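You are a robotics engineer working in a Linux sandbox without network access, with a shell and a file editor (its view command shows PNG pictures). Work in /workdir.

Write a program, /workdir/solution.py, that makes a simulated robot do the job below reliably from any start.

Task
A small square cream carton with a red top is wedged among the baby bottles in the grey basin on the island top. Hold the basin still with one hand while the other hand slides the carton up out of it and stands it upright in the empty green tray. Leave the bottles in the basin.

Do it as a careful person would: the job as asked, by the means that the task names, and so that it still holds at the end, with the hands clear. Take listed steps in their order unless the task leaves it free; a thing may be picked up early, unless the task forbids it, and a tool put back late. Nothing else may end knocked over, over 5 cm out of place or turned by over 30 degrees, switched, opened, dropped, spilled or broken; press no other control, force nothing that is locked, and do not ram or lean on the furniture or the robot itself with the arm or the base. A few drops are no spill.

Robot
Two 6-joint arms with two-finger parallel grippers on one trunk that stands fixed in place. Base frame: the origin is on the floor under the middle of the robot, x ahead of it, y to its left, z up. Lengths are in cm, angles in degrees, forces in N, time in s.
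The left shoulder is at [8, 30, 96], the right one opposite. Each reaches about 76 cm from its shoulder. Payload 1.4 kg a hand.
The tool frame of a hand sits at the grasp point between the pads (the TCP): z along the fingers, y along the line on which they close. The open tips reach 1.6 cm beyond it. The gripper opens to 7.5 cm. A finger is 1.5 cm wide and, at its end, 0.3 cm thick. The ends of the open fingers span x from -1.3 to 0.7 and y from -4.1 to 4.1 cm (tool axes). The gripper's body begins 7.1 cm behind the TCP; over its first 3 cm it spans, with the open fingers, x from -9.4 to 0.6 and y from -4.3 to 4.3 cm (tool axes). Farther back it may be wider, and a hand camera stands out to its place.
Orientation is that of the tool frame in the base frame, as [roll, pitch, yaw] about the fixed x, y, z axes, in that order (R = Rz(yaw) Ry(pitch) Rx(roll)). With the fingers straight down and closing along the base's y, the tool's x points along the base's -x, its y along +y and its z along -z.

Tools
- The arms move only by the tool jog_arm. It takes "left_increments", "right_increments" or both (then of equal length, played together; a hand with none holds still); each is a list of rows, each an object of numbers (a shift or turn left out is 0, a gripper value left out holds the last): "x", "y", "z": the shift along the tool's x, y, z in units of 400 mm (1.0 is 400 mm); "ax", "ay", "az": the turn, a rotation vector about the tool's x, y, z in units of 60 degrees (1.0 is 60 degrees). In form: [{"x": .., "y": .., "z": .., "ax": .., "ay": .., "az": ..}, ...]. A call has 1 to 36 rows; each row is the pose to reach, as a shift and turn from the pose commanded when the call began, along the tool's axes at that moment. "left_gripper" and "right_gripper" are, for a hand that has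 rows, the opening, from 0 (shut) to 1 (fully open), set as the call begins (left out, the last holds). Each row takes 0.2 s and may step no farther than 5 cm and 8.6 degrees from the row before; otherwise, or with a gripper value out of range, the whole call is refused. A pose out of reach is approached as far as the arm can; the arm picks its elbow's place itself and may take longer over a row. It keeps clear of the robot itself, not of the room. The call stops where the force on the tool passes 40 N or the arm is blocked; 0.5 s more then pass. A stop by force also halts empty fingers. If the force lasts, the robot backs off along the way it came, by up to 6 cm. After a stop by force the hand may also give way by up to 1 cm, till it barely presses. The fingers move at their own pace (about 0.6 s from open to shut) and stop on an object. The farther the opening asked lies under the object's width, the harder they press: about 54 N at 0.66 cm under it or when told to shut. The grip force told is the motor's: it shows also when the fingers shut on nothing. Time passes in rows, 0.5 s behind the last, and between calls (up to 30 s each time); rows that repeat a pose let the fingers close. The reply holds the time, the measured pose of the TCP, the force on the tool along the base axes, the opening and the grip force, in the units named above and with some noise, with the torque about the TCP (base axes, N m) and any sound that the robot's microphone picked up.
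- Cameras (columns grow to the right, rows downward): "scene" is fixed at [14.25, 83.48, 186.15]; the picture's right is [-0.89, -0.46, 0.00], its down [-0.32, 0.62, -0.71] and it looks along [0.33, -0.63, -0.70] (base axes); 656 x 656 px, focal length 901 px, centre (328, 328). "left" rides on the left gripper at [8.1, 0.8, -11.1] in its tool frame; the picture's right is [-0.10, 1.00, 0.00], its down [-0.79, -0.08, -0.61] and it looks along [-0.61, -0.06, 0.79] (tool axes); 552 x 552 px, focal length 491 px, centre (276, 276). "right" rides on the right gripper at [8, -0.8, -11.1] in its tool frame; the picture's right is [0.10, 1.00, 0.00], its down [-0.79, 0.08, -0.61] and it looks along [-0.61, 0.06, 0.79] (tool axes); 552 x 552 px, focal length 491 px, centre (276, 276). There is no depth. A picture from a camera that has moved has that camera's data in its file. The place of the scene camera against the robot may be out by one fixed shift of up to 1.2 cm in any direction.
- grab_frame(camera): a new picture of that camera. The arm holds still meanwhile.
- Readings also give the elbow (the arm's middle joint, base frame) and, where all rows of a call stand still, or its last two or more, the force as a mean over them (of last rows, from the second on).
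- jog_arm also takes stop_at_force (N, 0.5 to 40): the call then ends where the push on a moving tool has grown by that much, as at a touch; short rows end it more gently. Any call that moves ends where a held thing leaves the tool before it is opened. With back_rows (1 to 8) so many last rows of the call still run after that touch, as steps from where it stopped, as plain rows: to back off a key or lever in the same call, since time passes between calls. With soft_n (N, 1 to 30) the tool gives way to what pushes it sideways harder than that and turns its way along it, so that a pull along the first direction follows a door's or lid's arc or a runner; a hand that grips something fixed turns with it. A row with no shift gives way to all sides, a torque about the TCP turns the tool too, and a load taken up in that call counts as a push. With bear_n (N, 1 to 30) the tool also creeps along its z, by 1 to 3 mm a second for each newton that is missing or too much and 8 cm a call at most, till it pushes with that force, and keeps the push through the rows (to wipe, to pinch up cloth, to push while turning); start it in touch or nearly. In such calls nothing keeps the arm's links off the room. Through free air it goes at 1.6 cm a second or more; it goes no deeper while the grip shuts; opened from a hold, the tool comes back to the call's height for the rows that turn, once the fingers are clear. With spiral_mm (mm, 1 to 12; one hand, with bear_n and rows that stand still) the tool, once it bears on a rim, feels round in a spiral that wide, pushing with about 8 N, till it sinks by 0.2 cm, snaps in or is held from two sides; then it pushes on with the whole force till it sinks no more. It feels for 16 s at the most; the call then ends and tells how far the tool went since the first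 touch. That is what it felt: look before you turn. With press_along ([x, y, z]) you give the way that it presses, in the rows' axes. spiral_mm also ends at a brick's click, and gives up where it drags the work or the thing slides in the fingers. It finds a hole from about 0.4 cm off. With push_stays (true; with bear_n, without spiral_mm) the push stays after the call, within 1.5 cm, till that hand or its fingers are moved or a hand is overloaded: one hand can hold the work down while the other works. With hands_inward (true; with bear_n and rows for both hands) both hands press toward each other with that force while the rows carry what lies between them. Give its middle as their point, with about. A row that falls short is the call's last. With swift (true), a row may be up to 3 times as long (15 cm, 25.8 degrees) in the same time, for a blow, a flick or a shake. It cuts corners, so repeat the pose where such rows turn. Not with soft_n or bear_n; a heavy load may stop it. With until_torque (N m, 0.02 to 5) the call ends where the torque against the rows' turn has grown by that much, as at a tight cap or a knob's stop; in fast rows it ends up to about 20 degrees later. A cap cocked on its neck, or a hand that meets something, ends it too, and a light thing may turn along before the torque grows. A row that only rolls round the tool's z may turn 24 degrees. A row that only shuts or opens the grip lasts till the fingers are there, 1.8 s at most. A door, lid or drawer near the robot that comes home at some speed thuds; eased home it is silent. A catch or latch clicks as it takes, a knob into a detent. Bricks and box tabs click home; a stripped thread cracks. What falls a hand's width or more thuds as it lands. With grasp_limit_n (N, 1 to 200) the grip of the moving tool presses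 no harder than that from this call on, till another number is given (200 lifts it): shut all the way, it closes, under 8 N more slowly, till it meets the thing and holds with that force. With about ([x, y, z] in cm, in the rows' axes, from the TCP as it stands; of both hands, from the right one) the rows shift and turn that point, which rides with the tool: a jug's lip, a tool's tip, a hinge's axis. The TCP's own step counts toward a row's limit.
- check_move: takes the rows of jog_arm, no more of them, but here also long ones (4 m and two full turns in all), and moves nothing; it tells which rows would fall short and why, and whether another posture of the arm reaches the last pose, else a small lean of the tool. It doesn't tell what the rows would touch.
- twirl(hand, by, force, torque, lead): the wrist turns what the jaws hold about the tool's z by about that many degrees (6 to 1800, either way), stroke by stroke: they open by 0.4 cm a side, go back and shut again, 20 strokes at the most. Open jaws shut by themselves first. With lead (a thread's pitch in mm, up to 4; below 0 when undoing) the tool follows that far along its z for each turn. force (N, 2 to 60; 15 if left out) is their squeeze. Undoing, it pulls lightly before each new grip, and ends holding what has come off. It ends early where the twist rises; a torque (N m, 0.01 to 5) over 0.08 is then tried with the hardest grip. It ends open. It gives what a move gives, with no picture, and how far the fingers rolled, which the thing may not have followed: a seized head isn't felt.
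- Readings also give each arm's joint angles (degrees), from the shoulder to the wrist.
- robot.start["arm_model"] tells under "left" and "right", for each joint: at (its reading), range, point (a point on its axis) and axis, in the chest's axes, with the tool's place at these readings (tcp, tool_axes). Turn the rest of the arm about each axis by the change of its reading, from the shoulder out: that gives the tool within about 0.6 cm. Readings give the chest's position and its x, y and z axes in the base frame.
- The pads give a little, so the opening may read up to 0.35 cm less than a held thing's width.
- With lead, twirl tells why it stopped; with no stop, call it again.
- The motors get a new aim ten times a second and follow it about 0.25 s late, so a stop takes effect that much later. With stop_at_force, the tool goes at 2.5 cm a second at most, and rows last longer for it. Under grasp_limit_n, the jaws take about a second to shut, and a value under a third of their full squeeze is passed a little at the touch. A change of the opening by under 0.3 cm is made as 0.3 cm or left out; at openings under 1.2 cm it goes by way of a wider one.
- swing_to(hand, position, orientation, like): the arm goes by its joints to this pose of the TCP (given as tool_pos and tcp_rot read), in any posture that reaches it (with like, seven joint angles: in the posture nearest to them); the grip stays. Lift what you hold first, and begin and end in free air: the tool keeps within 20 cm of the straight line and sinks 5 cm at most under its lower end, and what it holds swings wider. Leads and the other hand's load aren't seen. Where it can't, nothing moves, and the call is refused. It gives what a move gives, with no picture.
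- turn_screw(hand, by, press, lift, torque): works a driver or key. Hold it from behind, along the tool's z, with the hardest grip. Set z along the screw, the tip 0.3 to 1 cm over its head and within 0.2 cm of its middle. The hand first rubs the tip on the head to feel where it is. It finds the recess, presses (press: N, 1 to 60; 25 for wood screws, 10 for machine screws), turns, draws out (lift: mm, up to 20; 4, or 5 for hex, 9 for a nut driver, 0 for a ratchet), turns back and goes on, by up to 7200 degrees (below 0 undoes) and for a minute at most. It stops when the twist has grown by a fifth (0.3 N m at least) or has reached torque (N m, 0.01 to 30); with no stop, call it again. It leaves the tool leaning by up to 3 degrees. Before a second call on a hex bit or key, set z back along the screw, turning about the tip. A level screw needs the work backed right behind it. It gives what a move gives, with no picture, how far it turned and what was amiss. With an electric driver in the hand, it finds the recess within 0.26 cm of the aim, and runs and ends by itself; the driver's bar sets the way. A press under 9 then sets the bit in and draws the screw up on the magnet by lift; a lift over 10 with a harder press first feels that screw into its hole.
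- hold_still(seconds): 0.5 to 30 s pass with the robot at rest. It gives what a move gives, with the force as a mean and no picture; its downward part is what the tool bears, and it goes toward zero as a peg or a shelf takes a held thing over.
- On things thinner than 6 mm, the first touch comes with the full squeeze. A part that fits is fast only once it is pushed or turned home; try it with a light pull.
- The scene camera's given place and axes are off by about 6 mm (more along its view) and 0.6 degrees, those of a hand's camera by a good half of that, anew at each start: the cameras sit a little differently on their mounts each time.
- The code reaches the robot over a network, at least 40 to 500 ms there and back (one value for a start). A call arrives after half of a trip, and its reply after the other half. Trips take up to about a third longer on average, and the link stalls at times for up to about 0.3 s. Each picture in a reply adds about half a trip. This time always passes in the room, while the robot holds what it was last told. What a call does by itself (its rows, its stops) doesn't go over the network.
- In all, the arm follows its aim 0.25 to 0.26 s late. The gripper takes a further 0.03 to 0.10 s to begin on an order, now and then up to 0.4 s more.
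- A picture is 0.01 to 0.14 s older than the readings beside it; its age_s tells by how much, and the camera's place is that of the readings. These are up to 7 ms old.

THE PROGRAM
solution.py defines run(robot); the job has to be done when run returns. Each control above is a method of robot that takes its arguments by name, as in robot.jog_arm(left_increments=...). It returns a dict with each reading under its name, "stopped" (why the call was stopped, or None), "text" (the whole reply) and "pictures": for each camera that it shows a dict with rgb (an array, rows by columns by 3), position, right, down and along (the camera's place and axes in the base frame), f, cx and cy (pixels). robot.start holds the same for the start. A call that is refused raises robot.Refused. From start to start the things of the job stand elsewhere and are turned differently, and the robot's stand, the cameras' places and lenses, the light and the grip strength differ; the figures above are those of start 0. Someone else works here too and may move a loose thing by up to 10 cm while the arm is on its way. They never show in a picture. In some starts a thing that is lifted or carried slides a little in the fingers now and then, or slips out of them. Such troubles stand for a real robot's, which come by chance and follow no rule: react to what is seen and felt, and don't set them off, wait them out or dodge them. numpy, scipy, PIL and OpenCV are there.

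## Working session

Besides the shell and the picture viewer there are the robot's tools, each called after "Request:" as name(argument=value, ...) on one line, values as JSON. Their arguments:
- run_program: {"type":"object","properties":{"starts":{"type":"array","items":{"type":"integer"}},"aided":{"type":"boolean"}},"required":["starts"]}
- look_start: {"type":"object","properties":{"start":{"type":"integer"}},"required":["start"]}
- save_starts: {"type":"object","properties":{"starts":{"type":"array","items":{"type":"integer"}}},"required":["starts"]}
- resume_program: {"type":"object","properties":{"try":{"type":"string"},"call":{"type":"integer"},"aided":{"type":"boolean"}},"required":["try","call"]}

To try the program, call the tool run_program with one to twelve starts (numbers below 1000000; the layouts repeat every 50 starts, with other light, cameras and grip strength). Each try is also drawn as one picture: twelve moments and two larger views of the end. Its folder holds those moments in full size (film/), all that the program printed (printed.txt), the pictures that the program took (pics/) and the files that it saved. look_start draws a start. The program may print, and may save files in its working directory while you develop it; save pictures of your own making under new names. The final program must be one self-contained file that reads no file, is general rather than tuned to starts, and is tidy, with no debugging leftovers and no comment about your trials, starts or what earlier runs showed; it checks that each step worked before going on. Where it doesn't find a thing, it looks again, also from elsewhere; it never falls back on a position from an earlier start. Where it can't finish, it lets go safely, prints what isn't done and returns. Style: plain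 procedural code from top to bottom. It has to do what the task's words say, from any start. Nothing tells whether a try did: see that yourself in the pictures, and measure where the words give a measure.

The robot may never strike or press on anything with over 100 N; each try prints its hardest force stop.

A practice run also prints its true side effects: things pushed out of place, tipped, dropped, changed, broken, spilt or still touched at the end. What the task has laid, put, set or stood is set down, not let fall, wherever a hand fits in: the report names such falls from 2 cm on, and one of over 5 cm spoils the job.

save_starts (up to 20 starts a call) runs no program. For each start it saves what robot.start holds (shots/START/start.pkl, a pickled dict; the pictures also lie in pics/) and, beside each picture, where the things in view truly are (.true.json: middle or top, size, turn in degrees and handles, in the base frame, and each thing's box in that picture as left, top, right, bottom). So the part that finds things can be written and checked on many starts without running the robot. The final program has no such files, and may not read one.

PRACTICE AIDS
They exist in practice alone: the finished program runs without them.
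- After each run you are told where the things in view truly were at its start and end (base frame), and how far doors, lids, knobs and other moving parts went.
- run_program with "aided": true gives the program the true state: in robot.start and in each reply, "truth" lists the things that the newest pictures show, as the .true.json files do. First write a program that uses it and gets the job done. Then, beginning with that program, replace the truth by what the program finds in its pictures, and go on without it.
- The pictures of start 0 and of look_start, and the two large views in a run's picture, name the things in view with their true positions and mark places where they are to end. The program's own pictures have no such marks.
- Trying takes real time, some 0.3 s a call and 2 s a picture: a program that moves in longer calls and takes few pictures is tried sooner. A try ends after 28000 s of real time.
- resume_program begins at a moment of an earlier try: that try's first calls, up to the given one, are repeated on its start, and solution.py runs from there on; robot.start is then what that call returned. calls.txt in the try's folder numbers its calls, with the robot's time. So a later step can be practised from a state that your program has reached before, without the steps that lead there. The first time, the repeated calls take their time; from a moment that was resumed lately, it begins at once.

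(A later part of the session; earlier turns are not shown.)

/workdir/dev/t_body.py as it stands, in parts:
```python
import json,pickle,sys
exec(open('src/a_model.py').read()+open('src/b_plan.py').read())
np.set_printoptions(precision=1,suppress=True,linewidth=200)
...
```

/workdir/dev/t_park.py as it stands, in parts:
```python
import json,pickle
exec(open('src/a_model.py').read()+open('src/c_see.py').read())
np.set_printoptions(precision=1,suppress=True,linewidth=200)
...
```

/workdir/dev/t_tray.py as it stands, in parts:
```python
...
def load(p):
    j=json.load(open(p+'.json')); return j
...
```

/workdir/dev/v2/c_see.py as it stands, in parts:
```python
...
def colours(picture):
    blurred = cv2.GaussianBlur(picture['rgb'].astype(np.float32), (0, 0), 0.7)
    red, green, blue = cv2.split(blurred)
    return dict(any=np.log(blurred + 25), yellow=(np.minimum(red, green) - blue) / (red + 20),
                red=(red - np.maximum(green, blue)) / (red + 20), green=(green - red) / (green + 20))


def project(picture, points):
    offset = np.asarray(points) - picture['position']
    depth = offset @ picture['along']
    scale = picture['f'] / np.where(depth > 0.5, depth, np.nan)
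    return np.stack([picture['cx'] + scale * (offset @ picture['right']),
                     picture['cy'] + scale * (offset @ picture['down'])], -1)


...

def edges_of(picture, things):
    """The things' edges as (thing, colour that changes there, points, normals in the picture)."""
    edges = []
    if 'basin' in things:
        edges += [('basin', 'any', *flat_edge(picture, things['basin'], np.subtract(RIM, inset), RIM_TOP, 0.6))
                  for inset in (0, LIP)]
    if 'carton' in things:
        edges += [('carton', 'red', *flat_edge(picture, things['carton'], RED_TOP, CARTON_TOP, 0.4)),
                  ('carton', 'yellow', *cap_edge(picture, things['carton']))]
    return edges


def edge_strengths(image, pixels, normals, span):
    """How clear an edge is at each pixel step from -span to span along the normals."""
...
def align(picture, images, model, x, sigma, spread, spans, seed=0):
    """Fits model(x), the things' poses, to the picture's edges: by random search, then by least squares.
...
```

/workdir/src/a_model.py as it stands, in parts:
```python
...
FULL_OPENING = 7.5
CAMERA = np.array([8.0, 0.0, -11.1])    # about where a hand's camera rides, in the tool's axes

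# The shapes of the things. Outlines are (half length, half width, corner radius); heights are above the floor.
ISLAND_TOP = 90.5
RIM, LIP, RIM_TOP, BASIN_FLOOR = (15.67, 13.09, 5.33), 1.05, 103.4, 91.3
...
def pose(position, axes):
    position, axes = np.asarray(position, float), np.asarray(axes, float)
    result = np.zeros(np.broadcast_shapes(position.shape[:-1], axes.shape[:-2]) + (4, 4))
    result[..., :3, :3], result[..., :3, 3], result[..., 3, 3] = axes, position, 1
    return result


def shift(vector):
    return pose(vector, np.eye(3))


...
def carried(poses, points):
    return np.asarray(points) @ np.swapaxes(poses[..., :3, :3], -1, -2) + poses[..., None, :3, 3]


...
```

```bash
cd /workdir; for s in 6 7; do echo == $s; grep -B4 -A22 -m1 '^grip' runs/015_start$s/trace.txt | cut -c1-220; done; ls runs/015_start6 runs/015_start6/*/
```

```text
== 6
t46.0 l 3 limit_n=15.00 gripper=0.00 at [ 47.1  19.7 102.3] err [-0.4  0.1 -0.1] lag [-0.1 -0.5 -0.3 -0.6 -0.2 -0.1] dq [0 0 0 0 0 0] Fz -0.6 w 1.02 23.4  
t51.6 r 24 gripper=1.00 at [ 50.6   1.7 110.6] err [-0.1 -0.8 -0.3] lag [ 0.2  1.  -1.2  0.1 -0.2 -0.2] dq [ 8  8 -6 -2  0  0] Fz -1.0 w 7.5 0.0  
   truth right bot [62.9, 18.4, 97.1] -135 0 lid [60.5, 9.6, 104.4] 135 0 tab [74.0, -19.7, 93.0] 171 0
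fit [-0.24  0.2   0.84  2.67  1.83 -2.59  0.01 -0.   -0.01 -0.86 -0.    0.86  0.67 -0.26 -1.53] {'carton': 0.83, 'basin': 0.88} [154, 154, 155, 34, 35, 35]
grip 2.5 65 0.7
t55.8 r 8 gripper=1.00 at [ 57.3   7.5 108.2] err [-0.1  0.3 -0.1] lag [-0.2  0.7 -0.9  0.1 -0.6 -0.4] dq [-1 11 -3 -4 -4 -2] Fz -1.8 w 7.5 0.0  
t57.6 r 6 at [ 58.2   8.  106.5] err [0.  0.1 0.9] lag [-0.3  0.5  1.  -1.  -0.6 -0.4] dq [ 0  1  2 -3  0  0] Fz 1.8 w 7.5 0.1  
t58.7 r 2 at [ 58.3   8.  104.8] err [ 0.1  0.  -0.8] lag [-0.2  0.1  0.2 -0.2 -0.4 -0.3] dq [ 0  0  2 -1  0  0] Fz 2.1 w 7.5 0.1  
t59.8 r 2 at [ 58.3   7.9 105.3] err [ 0.1  0.  -0.3] lag [-0.1 -0.3  0.5 -0.3  0.1 -0.1] dq [ 0  0 -1  1  0  0] Fz 1.3 w 7.5 0.1  
t60.9 r 2 at [ 58.2   7.9 104.9] err [ 0.1  0.  -0.6] lag [-0.  -0.8  0.2 -0.1  0.  -0.1] dq [0 0 0 0 0 0] Fz -2.3 w 7.5 0.1  
t62.8 r 6 at [ 59.    8.6 104. ] err [-0.1 -0.3  1.8] lag [ 0.1  0.5  1.  -1.1  0.2  0.1] dq [ 0  2  1 -3  0  0] Fz 3.0 w 7.5 0.0  
touch 1.76
t64.0 r 3 gripper=1.00 at [ 59.    8.6 104. ] err [ 0.  0. -0.] lag [ 0.2  0.5  1.  -1.1  0.3  0.1] dq [0 0 0 0 0 0] Fz 1.0 w 7.5 0.0  
t65.9 r 6 at [ 56.9   6.5 107. ] err [ 0.4  0.6 -1.7] lag [-0.3 -1.1  0.3  0.6 -0.4 -0.2] dq [-1 -5  2  3 -1  0] Fz 1.5 w 7.5 0.1  
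t68.1 r 7 gripper=1.00 at [ 50.5   2.1 112. ] err [-0.3 -0.6  1.1] lag [ 0.2  1.  -1.1  1.2 -0.   0.3] dq [ 2  1 -2 13  8  4] Fz 1.7 w 7.5 0.1  
   truth right bot [62.9, 18.4, 97.1] -135 0 lid [60.4, 9.6, 104.4] 135 0 tab [74.0, -19.7, 93.0] 171 0
fit [-0.22  0.35  0.95  2.22  1.39 -2.74  0.01 -0.01  0.01 -0.03 -0.29  0.2   0.01  0.06 -0.09] {'carton': 0.8, 'basin': 0.77} [137, 144, 144, 29, 35, 35]
grip 0 78 -0.2
t72.4 r 10 gripper=0.73 at [ 57.4   7.8 108.2] err [ 0.  -0.1  0.3] lag [ 0.3  0.7  0.5 -0.9  0.4  0.4] dq [  0   6   6 -14   0   0] Fz 2.2 w 5.49 0.1  
t74.2 r 6 at [ 58.4   8.6 105.4] err [0.  0.1 0.1] lag [ 0.3  0.6  0.9 -1.1  0.4  0.2] dq [ 0  2  1 -4  0  0] Fz 1.4 w 5.49 0.0  
t75.7 r 3 gripper=0.52 at [ 58.4   8.6 105.3] err [-0.   0.  -0.1] lag [ 0.3  0.6  0.6 -0.7  0.3  0.3] dq [0 0 0 0 0 0] Fz 1.3 w 3.91 0.1  
t77.2 r 4 at [ 58.6   8.8 104.3] err [-0.1  0.1  0.2] lag [ 0.2  0.7  0.5 -0.4  0.2  0.1] dq [ 0  1  1 -2  0  0] Fz 1.2 w 3.91 0.1  
t78.4 r 3 at [ 58.7   8.9 104.2] err [0.1 0.1 0.7] lag [0.1 1.  0.7 0.2 0.1 0.1] dq [ 0  0  1 -1  0  0] Fz 2.0 w 3.91 0.1  
touch -0.28
t80.3 r 3 limit_n=25.00 gripper=0.00 at [ 58.9   8.8 104.3] err [ 0.2 -0.1  0.1] lag [ 0.1  0.9  0.6  0.7 -0.5  0.1] dq [0 0 0 0 0 0] Fz 3.3 w 2.64 25.5  
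t82.3 r 6 at [ 59.1   8.5 104.8] err [-0.1 -0.1 -0.4] lag [-0.  -1.4 -1.8 -3.7 -0.1 -0. ] dq [ 0  0 -1  1  0  0] Fz -7.1 w 2.64 26.0  
t84.5 r 7 at [ 59.5   8.8 113. ] err [0.3 0.5 2.2] lag [0. 0. 0. 0. 0. 0.] dq [ 0  0 -6  6  0  0] Fz -2.7 w 0.0 40.5 stopped in row 5 (right hand): the held thing left the tool; the commanded pose is now the measured one
== 7
t44.7 r 3 limit_n=15.00 gripper=0.00 at [ 55.9  -2.8 102.7] err [ 0.2 -0.2 -0.2] lag [ 0.3  0.2  0.5 -1.  -0.5  1. ] dq [0 0 0 0 0 0] Fz -0.4 w 1.56 9.5  
t48.5 l 15 gripper=1.00 at [ 39.2  12.7 112.4] err [-0.4  0.4 -0.5] lag [-0.  -0.1 -0.  -0.8 -0.2 -0.1] dq [13  7 -4 -2  0  0] Fz -2.0 w 7.5 0.2  
   truth left bot [57.5, 10.7, 97.1] -180 0 lid [49.6, 6.0, 104.4] 90 0 tab [40.1, -20.9, 93.0] 175 0
fit [-0.15  0.3   0.89  0.76  2.56 -5.5   0.03  0.01  0.03  0.39  0.16 -0.09  0.04  0.09 -0.56] {'basin': 0.84, 'carton': 0.84} [109, 109, 108]
grip 2.5 57 1.6
t52.9 l 11 gripper=1.00 at [ 46.9   6.4 108.8] err [-0.1 -0.   0.3] lag [-0.   1.  -1.1  0.5  0.3 -0. ] dq [ 2 12 -1 -3  7  5] Fz -0.5 w 7.5 0.0  
t54.8 l 6 at [ 48.1   6.2 106.1] err [ 0.1 -0.2  0.4] lag [-0.2  0.6  0.2 -0.3 -0.  -0.2] dq [-1  1  2 -3  0  0] Fz 2.2 w 7.5 0.0  
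t55.8 l 2 at [ 48.    6.4 105.2] err [ 0.   0.  -0.5] lag [-0.3  0.2 -0.2 -0.  -0.3 -0.4] dq [ 0  0  1 -1  0  0] Fz 1.1 w 7.5 0.0  
t56.8 l 2 at [ 48.    6.5 105.2] err [-0.   0.1 -0.5] lag [-0.2 -0.3 -0.3 -0.4 -0.4 -0.3] dq [0 0 0 0 0 0] Fz -2.2 w 7.5 0.0  
t57.8 l 2 at [ 48.1   6.4 105.4] err [ 0.1 -0.  -0.3] lag [-0.1 -0.6 -0.4 -0.2 -0.   0. ] dq [0 0 0 0 0 0] Fz -3.0 w 7.5 0.1  
t60.0 l 8 at [ 49.4   6.3 104.3] err [ 0.1 -0.2  1.9] lag [-0.3  0.7  0.9 -0.5 -0.6 -0.2] dq [ 0  1  2 -3  0  0] Fz 3.4 w 7.5 0.1  
touch 1.9
t61.3 l 3 gripper=1.00 at [ 49.4   6.3 104.3] err [ 0.  0. -0.] lag [-0.3  0.7  0.9 -0.5 -0.5 -0.2] dq [0 0 0 0 0 0] Fz 2.1 w 7.5 0.0  
t63.3 l 7 at [ 46.3   6.3 107.3] err [ 0.3  0.  -2. ] lag [ 0.3 -0.8 -0.6  0.5  0.6  0.3] dq [ 2 -2 -3  6  1  1] Fz -1.5 w 7.5 0.0  
t66.0 l 10 gripper=1.00 at [ 39.   12.1 114. ] err [-0.2 -0.1  1.1] lag [-0.3  0.2 -0.1  0.7 -0.4 -0.1] dq [ -4   2   0   6 -12  -9] Fz -0.3 w 7.5 0.2  
   truth left bot [57.5, 10.7, 97.1] -180 0 lid [49.6, 6.0, 104.4] 90 0 tab [40.1, -20.9, 93.0] 175 0
fit [-0.05  0.32  1.11  0.48  1.97 -5.44  0.05  0.    0.04  0.05  0.17  0.1   0.05 -0.04  0.26] {'basin': 0.78, 'carton': 0.87} [104, 104, 104]
grip 0 78 -0.1
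t70.5 l 14 gripper=0.73 at [ 48.    6.8 108.2] err [-0.   0.2  0.2] lag [ 0.1  0.6  0.4 -0.7  0.2  0.2] dq [  2   7   6 -13   5   1] Fz 2.5 w 5.5 0.0  
t72.6 l 7 at [ 49.2   6.2 105.2] err [-0.  -0.2 -0. ] lag [-0.2  0.5  0.4 -0.3 -0.   0.2] dq [ 0  2  1 -4  0  0] Fz 3.0 w 5.5 0.1  
t74.0 l 3 gripper=0.52 at [ 49.2   6.3 105.2] err [ 0.1  0.1 -0. ] lag [-0.1  0.5  0.4 -0.4 -0.1  0. ] dq [0 0 0 0 0 0] Fz 1.1 w 3.89 0.1  
t75.6 l 5 at [ 49.7   6.5 104.5] err [0.1 0.2 0.4] lag [ 0.1  0.6  0.5 -0.  -0.5 -0.1] dq [ 0  1  1 -2  0  0] Fz 2.5 w 3.89 0.9  
t77.3 l 3 at [ 49.5   6.3 103.9] err [-0.   0.   0.4] lag [-0.1  0.9  0.5  0.5 -1.   0. ] dq [ 0  1  1 -1  0  0] Fz 3.1 w 3.92 0.1  
t78.6 l 3 at [ 49.7   6.3 103.8] err [ 0.2 -0.   0.9] lag [-0.1  1.2  1.   1.2 -1.4  0.3] dq [ 0  1  1 -1 -1  0] Fz 3.9 w 3.92 0.7  
touch -0.69
t80.6 l 3 limit_n=25.00 gripper=0.00 at [ 49.9   6.3 103.9] err [0.2 0.  0.1] lag [ 0.1  1.1  1.   1.7 -1.1  0.4] dq [0 0 0 0 0 0] Fz 2.9 w 2.55 21.6  
t82.5 l 6 at [ 50.2   6.2 104.8] err [-0.1  0.2 -0.1] lag [ 0.1 -1.2 -1.7 -3.6 -0.1 -0.1] dq [ 0  0 -2  2  0  0] Fz -5.0 w 2.55 21.2  
runs/015_start6:
calls.txt
film
film.png
fit1.png
fit10.png
fit2.png
fit3.png
fit4.png
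fit5.png
fit6.png
fit7.png
fit8.png
fit9.png
jogs.pkl
pics
printed.txt
solution.py
trace.txt

runs/015_start6/film/:
00_0s.png
01_18s.png
02_26s.png
03_38s.png
04_52s.png
05_68s.png
06_80s.png
07_98s.png
08_110s.png
09_121s.png
10_136s.png
11_146s.png

runs/015_start6/pics/:
000_left.json
000_left.png
000_right.json
000_right.png
000_scene.json
000_scene.png
004_scene.json
004_scene.png
007_right.json
007_right.png
009_right.json
009_right.png
012_scene.json
012_scene.png
015_left.json
015_left.png
018_scene.json
018_scene.png
025_right.json
025_right.png
038_right.json
038_right.png
055_right.json
055_right.png
070_scene.json
070_scene.png
074_scene.json
074_scene.png
087_scene.json
087_scene.png
```

View /workdir/runs/015_start6/film.png

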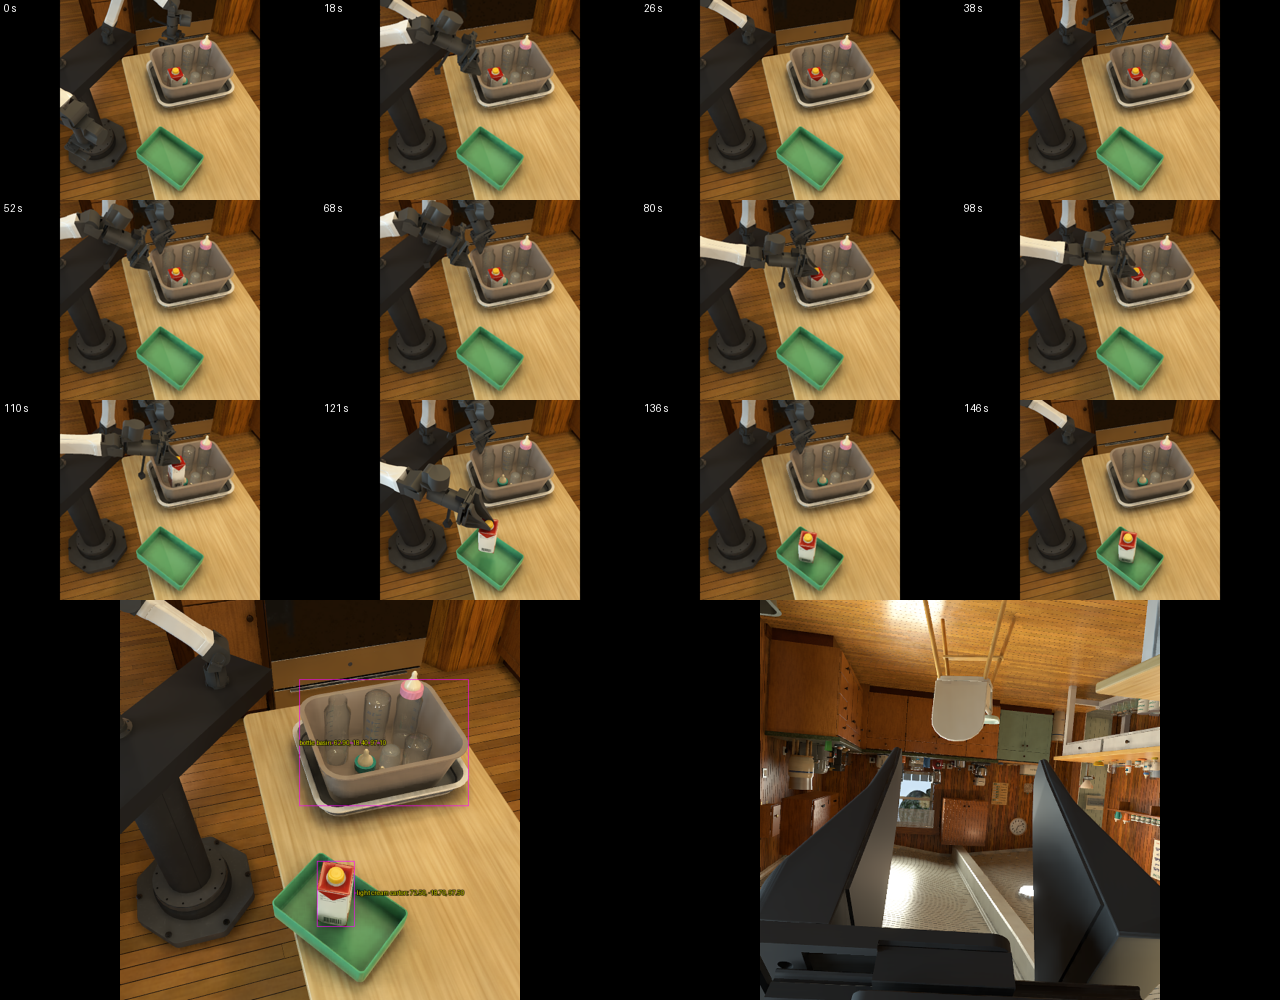

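```bash
cd /workdir; cat runs/015_start6/pics/025_right.json | head -40; cat > dev/t_fing.py <<'E'
import sys,json,glob
import numpy as np, cv2
src=''.join(open(f'src/{n}.py').read() for n in ('a_model','b_plan','c_see'))
DEBUG=lambda *a:None
exec(src)
import pickle
out=[]
for s,f in [(6,'025_right'),(8,None),(24,None),(25,None),(7,'left'),(13,'left')]:
    d=f'runs/015_start{s}/pics/'
    side='left' if f=='left' else 'right'
    fs=sorted(glob.glob(d+f'*_{side}.png'))
    f=[x for x in fs if int(x.split('/')[-1][:3])>19][0]
    im=cv2.imread(f)
    print(f)
    out.append(im[::-1,::-1])
cv2.imwrite('view/f.png',np.vstack([np.hstack(out[:3]),np.hstack(out[3:])]))
E
python dev/t_fing.py
```

```text
{"position": [39.79, -5.44, 111.4], "right": [-0.6295, 0.7767, -0.0201], "down": [-0.0908, -0.0478, 0.9947], "along": [0.7717, 0.628, 0.1006], "f": 491.3, "cx": 276.0, "cy": 276.0, "age_s": 0.041}runs/015_start6/pics/025_right.png
runs/015_start8/pics/024_right.png
runs/015_start24/pics/026_right.png
runs/015_start25/pics/024_right.png
runs/015_start7/pics/026_left.pngTraceback (most recent call last):
  File "/workdir/dev/t_fing.py", line 12, in <module>
    f=[x for x in fs if int(x.split('/')[-1][:3])>19][0]
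      ~~~~~~~~~~~~~~~~~~~~~~~~~~~~~~~~~~~~~~~~~~~~~~~^^^
IndexError: list index out of range
```

View /workdir/view/f.png

```text
The path /workdir/view/f.png does not exist. Please provide a valid path.
```

```bash
cd /workdir; sed -i "s/(13,'left')/(0,'left')/" dev/t_fing.py; python dev/t_fing.py; ls runs/015_start13/pics | grep png | tr '\n' ' '; python -c "
import pickle
s=pickle.load(open('shots/6/start.pkl','rb'))
print(s.keys()); p=s['pictures']['right']; print({k:v for k,v in p.items() if k!='rgb'}); print(s['text'][-1500:])"
```

```text
runs/015_start6/pics/025_right.png
runs/015_start8/pics/024_right.png
runs/015_start24/pics/026_right.png
runs/015_start25/pics/024_right.png
runs/015_start7/pics/026_left.png
runs/015_start0/pics/028_left.png
000_left.png 000_right.png 000_scene.png 004_scene.png 007_right.png 009_right.png 012_scene.png 014_left.png 018_scene.png 026_right.png 044_scene.png 048_scene.png 061_scene.png dict_keys(['stopped', 'text', 'time', 'left_tool_pos', 'left_tcp_rot', 'left_wrist_force', 'left_wrist_torque', 'left_width', 'left_grip_force', 'left_joint angles', 'left_elbow', 'right_tool_pos', 'right_tcp_rot', 'right_wrist_force', 'right_wrist_torque', 'right_width', 'right_grip_force', 'right_joint angles', 'right_elbow', 'chest position', 'chest axes', 'pictures', 'arm_model'])
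{'position': array([ 31.72, -30.94,  99.49]), 'right': array([-0.0975,  0.9952,  0.0042]), 'down': array([0.7813, 0.0739, 0.6197]), 'along': array([ 0.6165,  0.0636, -0.7848]), 'f': 491.3, 'cx': 276.0, 'cy': 276.0, 'age_s': 0.018}
time: 0.0
left_tool_pos: [37.86, 40.75, 88.58]
left_tcp_rot: [-179.7, 0.3, 179.5]
left_wrist_force: [0.1, 0.7, -1.2]
left_wrist_torque: [-0.04, 0.0, -0.01]
left_width: 7.5
left_grip_force: 0.0
left_joint angles: [-16.6, 25.9, 0.0, 94.2, 59.7, 89.6, -17.1]
left_elbow: [18.99, 33.89, 119.7]
right_tool_pos: [39.94, -30.1, 88.47]
right_tcp_rot: [179.7, 0.5, 180.0]
right_wrist_force: [0.3, -0.2, -0.3]
right_wrist_torque: [0.0, -0.02, -0.03]
right_width: 7.5
right_grip_force: 0.0
right_joint angles: [-0.3, 26.8, 0.0, 93.2, 59.5, 89.7, -0.2]
right_elbow: [19.9, -30.1, 119.6]
chest position: [-0.01, 0.0, 95.99]
chest axes: [[1.0, 0.0, 0.0], [0.0, 1.0, 0.0], [0.0, 0.0, 1.0]]
```

View /workdir/view/f.png

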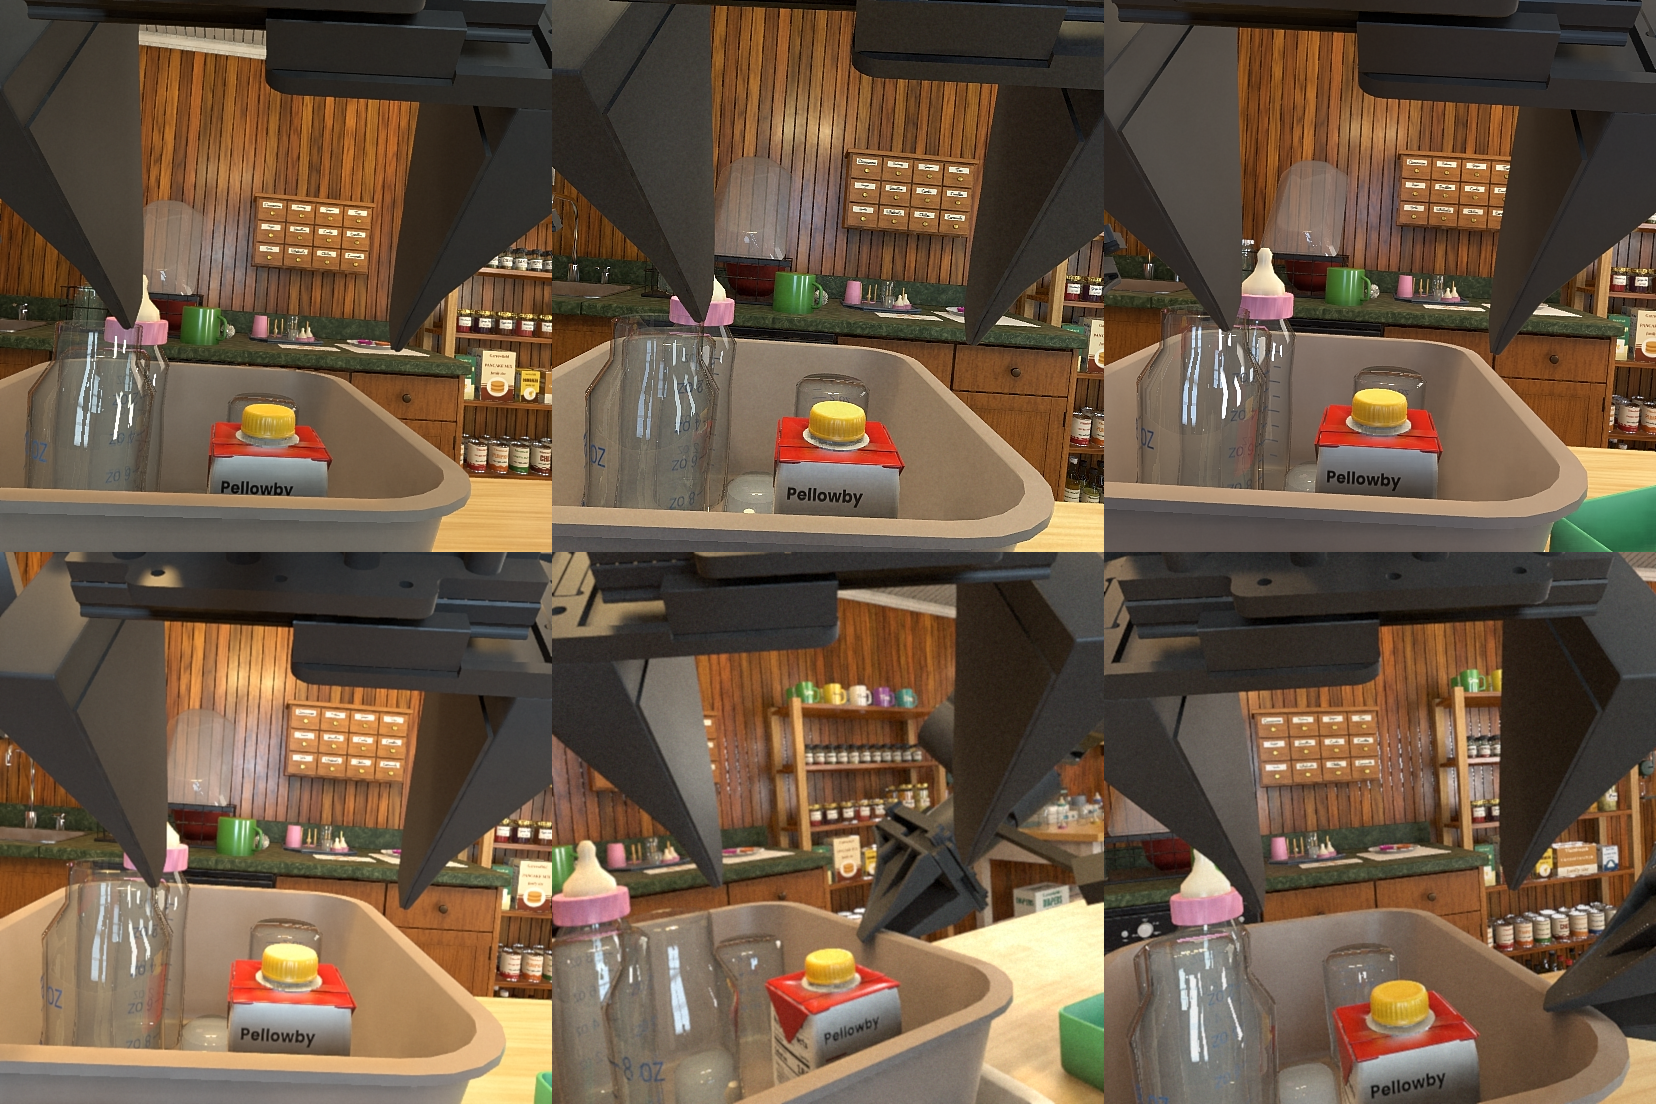

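```bash
cd /workdir; export OMP_NUM_THREADS=1; cat > dev/t_fing.py <<'E'
import sys,json,glob,pickle
import numpy as np, cv2
src=''.join(open(f'src/{n}.py').read() for n in ('a_model','b_plan','c_see'))
DEBUG=lambda *a:None
exec(src)
np.set_printoptions(precision=2,suppress=True)
C={'left':[], 'right':[]}
out=[]
for d in sorted(glob.glob('shots/*/start.pkl')):
    s=pickle.load(open(d,'rb'))
    for n in C:
        T=pose(s[n+'_tool_pos'],Rotation.from_euler('xyz',s[n+'_tcp_rot'],degrees=True).as_matrix())
        p=s['pictures'][n]
        C[n].append(np.r_[carried(np.linalg.inv(T),[p['position']])[0],T[:3,:3].T@p['along'],p['f']])
        if len(out)<6:
            im=p['rgb'][...,::-1].copy()
            P=[]
            for sg in (-1,1):
                for z,b,t in [(1.6, -0.7, 0.3), (0.2, -1.8, 0.55), (-1.2, -3, 0.85), (-3, -4.7, 1.8),(-4.8, -7, 2.8)]:
                    P+=[(b,sg*3.75,z),(0.7,sg*(3.75+t),z),(0.7,sg*3.75,z)]
            for u,v in project(p,carried(T,P)): cv2.circle(im,(int(u),int(v)),2,(0,255,0),-1)
            out.append(im[::-1,::-1])
for n in C: print(n,len(C[n]),np.mean(C[n],0),np.std(C[n],0))
cv2.imwrite('view/f.png',np.vstack([np.hstack(out[:3]),np.hstack(out[3:])]))
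E
python dev/t_fing.py
```

```text
left 80 [  8.02   0.79 -11.04  -0.61  -0.06   0.79 491.3 ] [0.08 0.1  0.02 0.   0.   0.   0.  ]
right 80 [  8.03  -0.8  -11.1   -0.61   0.06   0.79 491.3 ] [0.05 0.04 0.02 0.   0.   0.   0.  ]
```

View /workdir/view/f.png

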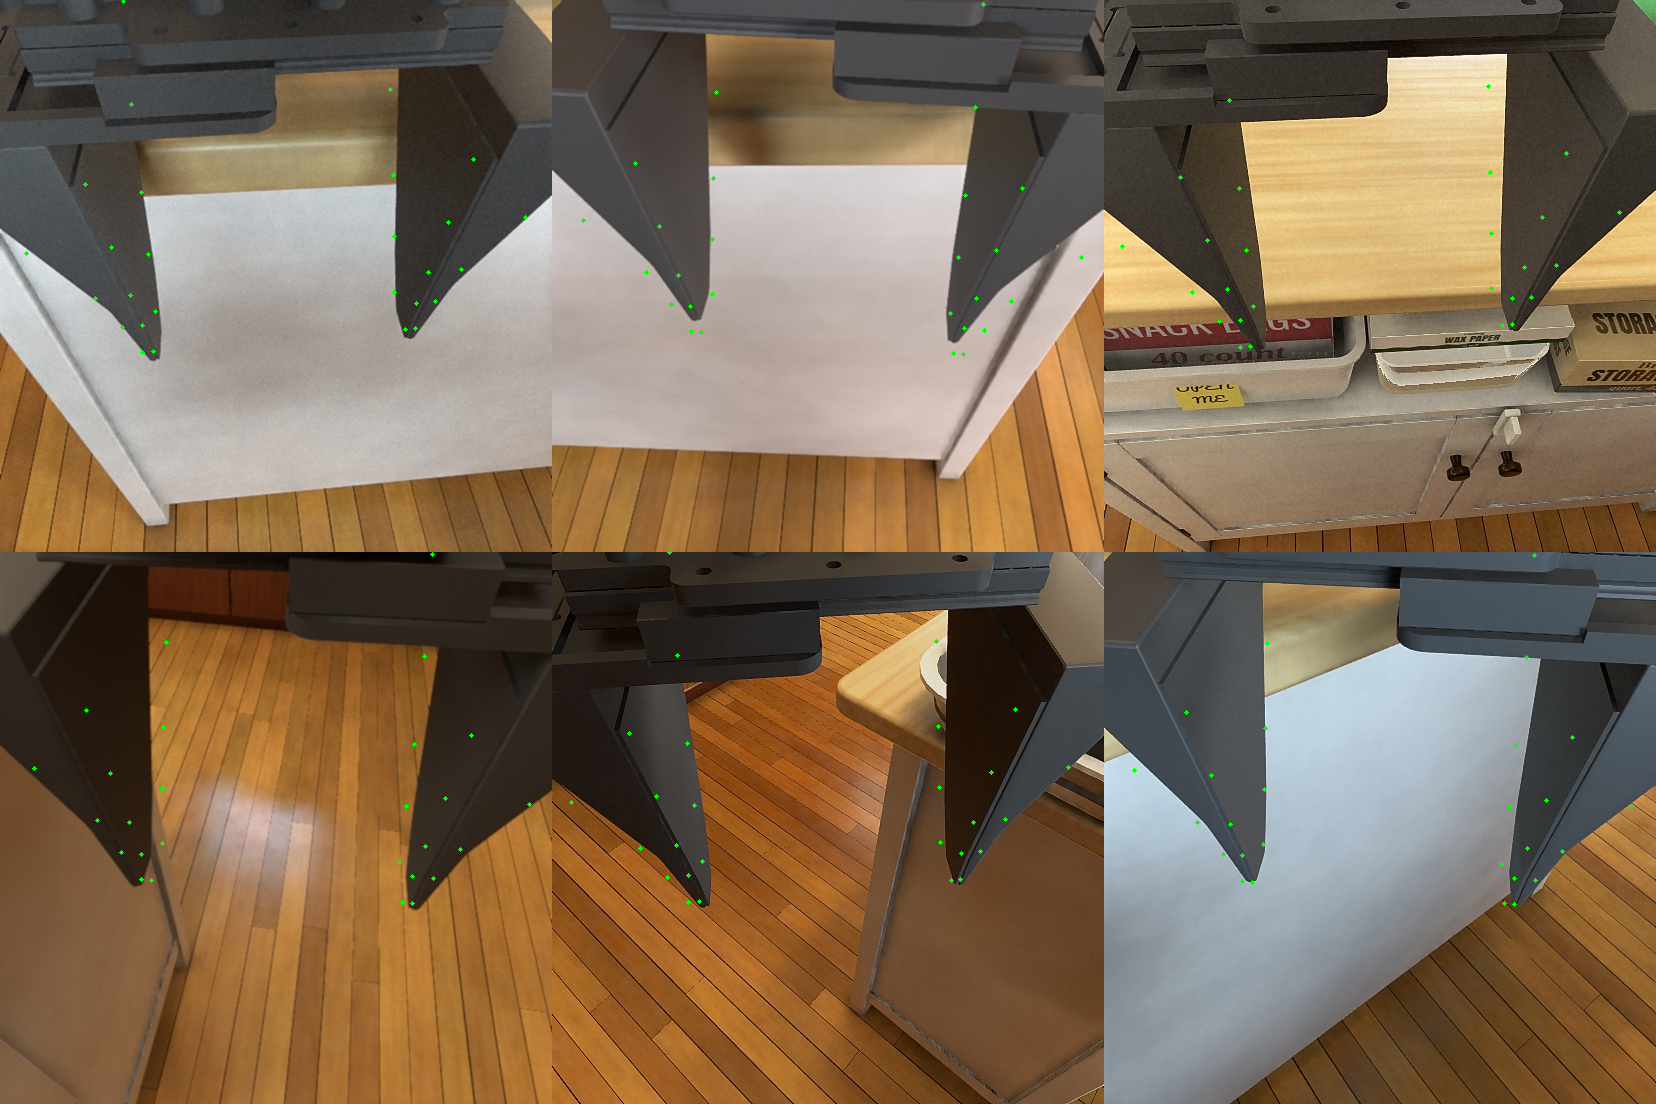

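```bash
cd /workdir; export OMP_NUM_THREADS=1; python - <<'E'
import re
s=open('src/c_see.py').read()
s=s.replace('''def edges_of(picture, things):
    """The things' edges as (thing, colour that changes there, points, normals in the picture)."""
    edges = []
''','''def finger_edge(picture, tool):
    """Points on the open fingers' silhouettes, and their normals in the picture."""
    lines = np.concatenate([np.linspace(a, b, 12)[1:-1] for a, b in zip(FINGER[:-1], FINGER[1:])])
    ways = np.repeat(np.diff(FINGER, axis=0), 10, 0)
    points, ways = (np.r_[part, part * [1, -1, 1]] for part in (lines, ways))
    along = project(picture, carried(tool, points + 0.01 * ways)) - project(picture, carried(tool, points))
    return points, along[:, ::-1] * [1, -1] / np.linalg.norm(along, axis=1, keepdims=True)


def edges_of(picture, things):
    """The things' edges as (thing, colour that changes there, points, normals in the picture)."""
    edges = []
    if 'fingers' in things:
        edges += [('fingers', 'any', *finger_edge(picture, things['fingers']))]
''')
open('src/c_see.py','w').write(s)
s=open('src/a_model.py').read()
s=s.replace('''in the tool's axes

# The shapes''','''in the tool's axes
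FINGER = np.array([(0.7, 5.55, -3), (0.7, 4.6, -1.2), (0.7, 4.0, 1.6), (-0.7, 3.75, 1.6), (-4.7, 3.75, -3)])

# The shapes''')
open('src/a_model.py','w').write(s)
E
cat > dev/t_fing2.py <<'E'
import sys,json,glob,pickle,time
import numpy as np, cv2
src=''.join(open(f'src/{n}.py').read() for n in ('a_model','b_plan','c_see'))
DEBUG=lambda *a:None
exec(src)
np.set_printoptions(precision=2,suppress=True,linewidth=150)
data=[]
for d in sorted(glob.glob('shots/*/start.pkl'))[:40]:
    s=pickle.load(open(d,'rb'))
    for n in ('left','right'):
        T=pose(s[n+'_tool_pos'],Rotation.from_euler('xyz',s[n+'_tcp_rot'],degrees=True).as_matrix())
        p=s['pictures'][n]; data.append((d,n,T,p,colours(p)))
sigma=np.array([.3,.3,.3,.3,.3,.3])
def mount(x): return shift(CAMERA)@pose(x[:3],Rotation.from_rotvec(x[3:],degrees=True).as_matrix())@shift(-CAMERA)
for it in range(4):
    X=[];S=[];R=[];out=[]
    for d,n,T,p,im in data:
        model=lambda x:dict(fingers=T@mount(x))
        x,sc,sh=align(p,im,model,np.zeros(6),sigma,np.diag(sigma**2),(30,12,5,5))
        X.append(x);S.append(sh.get('fingers',0))
        P,N=finger_edge(p,model(x)['fingers']); px=project(p,carried(model(x)['fingers'],P))
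        st=edge_strengths(im['any'],px,N,5); k=st.argmax(1).clip(1,9); r=np.arange(len(k))
        a,b,c=st[r,k-1],st[r,k],st[r,k+1]
        f=k-5+np.clip(.5*(a-c)/np.minimum(a-2*b+c,-1e-3),-1,1)
        ok=(b>.45)&(np.abs(px-276)<270).all(1)
        R.append((model(x)['fingers'],p,px+N*f[:,None],N,ok))
        if len(out)<6:
            o=p['rgb'][...,::-1].copy()
            for u,v in px: cv2.circle(o,(int(u),int(v)),1,(0,255,0),-1)
            out.append(o[::-1,::-1])
    X=np.array(X); print(X[0::2].mean(0),X[1::2].mean(0),X.std(0),np.percentile(S,[0,5,25,50]))
    from scipy.optimize import least_squares
    F0=FINGER.copy()
    def build(v):
        F=F0.copy(); F[0,1]+=v[0]; F[1,1]+=v[1]; F[1,2]+=v[2]; F[2,1]+=v[3]; F[3,0]+=v[4]; F[4,0]+=v[5]; F[3,1]+=v[6]; return F
    def res(v):
        global FINGER
        FINGER=build(v); o=[]
        for T,p,q,N,ok in R:
            P,_=finger_edge(p,T); o.append(((project(p,carried(T,P))-q)*N).sum(1)[ok])
        return np.r_[np.concatenate(o),v*5]
    v=least_squares(res,np.zeros(7),loss='cauchy').x; r=res(v); print(FINGER.round(2).tolist(),np.median(np.abs(r)))
cv2.imwrite('view/f.png',np.vstack([np.hstack(out[:3]),np.hstack(out[3:])]))
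E
time python dev/t_fing2.py
```

```text
[-0.14 -0.05 -0.44 -0.03  0.16  0.02] [-0.07 -0.05 -0.57  0.01  0.16  0.01] [0.28 0.25 0.27 0.07 0.1  0.08] [0.36 0.4  0.55 0.57]
[[0.7, 5.42, -3.0], [0.7, 4.51, -0.88], [0.7, 4.04, 1.6], [-0.44, 3.64, 1.6], [-4.06, 3.75, -3.0]] 0.49437558053043773
[-0.13 -0.05 -0.36 -0.1   0.06  0.05] [-0.06 -0.04 -0.49  0.09  0.07 -0.01] [0.3  0.25 0.35 0.16 0.11 0.1 ] [0.64 0.74 0.76 0.79]
[[0.7, 5.41, -3.0], [0.7, 4.48, -0.81], [0.7, 4.04, 1.6], [-0.18, 3.61, 1.6], [-4.04, 3.75, -3.0]] 0.28870746108770473
[-0.14 -0.05 -0.32 -0.12  0.08  0.07] [-0.08 -0.05 -0.45  0.11  0.1  -0.04] [0.3  0.25 0.35 0.17 0.11 0.12] [0.72 0.75 0.78 0.8 ]
[[0.7, 5.4, -3.0], [0.7, 4.49, -0.84], [0.7, 4.04, 1.6], [-0.05, 3.6, 1.6], [-4.02, 3.75, -3.0]] 0.3036506604326834
[-0.15 -0.05 -0.29 -0.13  0.08  0.08] [-0.09 -0.05 -0.41  0.12  0.1  -0.06] [0.3  0.25 0.35 0.18 0.11 0.13] [0.65 0.76 0.79 0.8 ]
[[0.7, 5.4, -3.0], [0.7, 4.5, -0.87], [0.7, 4.04, 1.6], [0.03, 3.59, 1.6], [-3.99, 3.75, -3.0]] 0.3381110022525706
real	0m18.328s
user	0m17.104s
sys	0m0.892s
```

View /workdir/view/f.png

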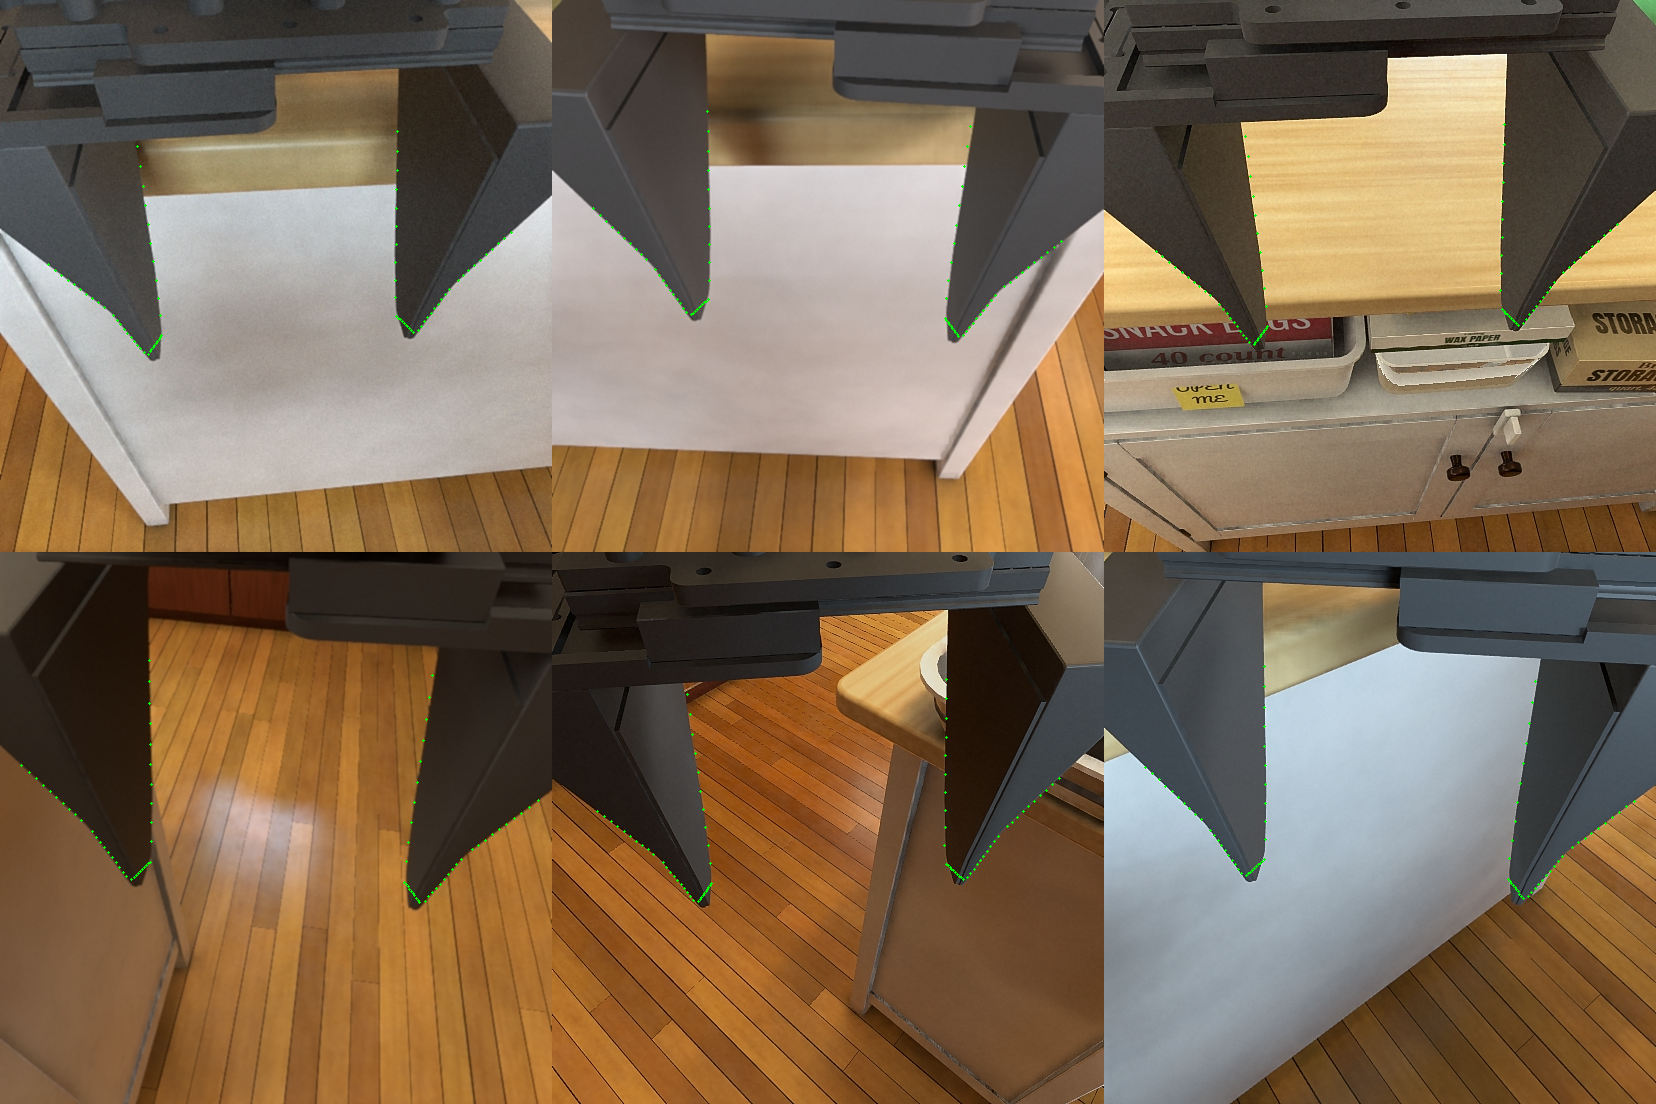

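```bash
cd /workdir; export OMP_NUM_THREADS=1; python - <<'E'
s=open('src/c_see.py').read()
a=s.index('    lines = np.concatenate([np.linspace(a, b, 12)'); b=s.index('    along = project(picture, carried(tool, points + 0.01')
s=s[:a]+'''    counts = [10, 12, 2, 6, 14]
    lines = np.concatenate([np.linspace(a, b, count + 2)[1:-1] for a, b, count in zip(FINGER, FINGER[1:], counts)])
    points, ways = (np.r_[part, part * [1, -1, 1]] for part in (lines, np.repeat(np.diff(FINGER, axis=0), counts, 0)))
'''+s[b:]
open('src/c_see.py','w').write(s)
s=open('src/a_model.py').read()
s=s.replace('(0.7, 5.55, -3), (0.7, 4.6, -1.2), (0.7, 4.0, 1.6), (-0.7, 3.75, 1.6), (-4.7, 3.75, -3)','(0.7, 5.4, -3), (0.7, 4.5, -0.9), (0.7, 4.0, 1.6), (0.7, 3.75, 1.6), (-0.7, 3.75, 1.6), (-4.4, 3.75, -3)')
open('src/a_model.py','w').write(s)
s=open('dev/t_fing2.py').read()
s=s.replace("R.append((model(x)['fingers'],p,","R.append(((T,x),p,")
s=s.replace("for T,p,q,N,ok in R:\n","for (T,x),p,q,N,ok in R:\n            T=T@mount(x-X.mean(0))\n")
s=s.replace("F=F0.copy(); F[0,1]+=v[0]; F[1,1]+=v[1]; F[1,2]+=v[2]; F[2,1]+=v[3]; F[3,0]+=v[4]; F[4,0]+=v[5]; F[3,1]+=v[6]; return F","return F0+v.reshape(6,3)")
s=s.replace("np.zeros(7)","np.zeros(18)").replace("[:40]","[:80]").replace("v*5]","v*8]").replace("loss='cauchy'","loss='soft_l1'")
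open('dev/t_fing2.py','w').write(s)
E
time python dev/t_fing2.py; python -c "
import cv2;im=cv2.imread('view/f.png');cv2.imwrite('view/f.png',im[100:400,:1104])"
```

```text
[-0.14 -0.05 -0.35 -0.04  0.2   0.04] [-0.1  -0.01 -0.44  0.02  0.22 -0.  ] [0.29 0.23 0.34 0.14 0.09 0.09] [0.66 0.68 0.69 0.7 ]
[[0.7, -3.43, 17.09], [0.6, 4.49, -1.18], [0.6, 4.01, 1.46], [0.5, 3.77, 1.6], [-0.77, 3.7, 1.21], [13.12, 3.99, 18.9]] 0.665781210424683
[-0.04 -0.05  0.01 -0.02  0.    0.01] [ 0.01 -0.   -0.03  0.02  0.02 -0.  ] [0.3  0.23 0.34 0.13 0.13 0.11] [0.44 0.57 0.61 0.64]
[[0.6, -3.27, 17.15], [0.56, 4.53, -1.33], [0.61, 4.0, 1.42], [0.53, 3.74, 1.52], [-0.87, 3.74, 1.31], [13.06, 3.97, 18.95]] 0.780697232473761
[-0.01 -0.05  0.02 -0.02 -0.01  0.01] [ 0.02 -0.   -0.01  0.03  0.01 -0.01] [0.3  0.23 0.34 0.13 0.13 0.11] [0.44 0.56 0.59 0.62]
[[0.49, -3.09, 17.23], [0.57, 4.61, -1.76], [0.61, 4.0, 1.44], [0.55, 3.73, 1.49], [-0.67, 3.76, 1.4], [12.82, 3.91, 19.09]] 0.7738305134056606
[-0.01 -0.05  0.03 -0.01 -0.03  0.01] [ 0.03 -0.01 -0.01  0.02 -0.03 -0.01] [0.29 0.23 0.34 0.13 0.12 0.11] [0.39 0.54 0.56 0.6 ]
[[0.25, -2.79, 17.37], [0.55, 4.79, -2.52], [0.61, 3.99, 1.43], [0.57, 3.74, 1.46], [-0.7, 3.76, 1.48], [12.5, 3.99, 19.24]] 0.9461578034863177
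real	0m47.431s
user	0m45.658s
sys	0m1.617s
```

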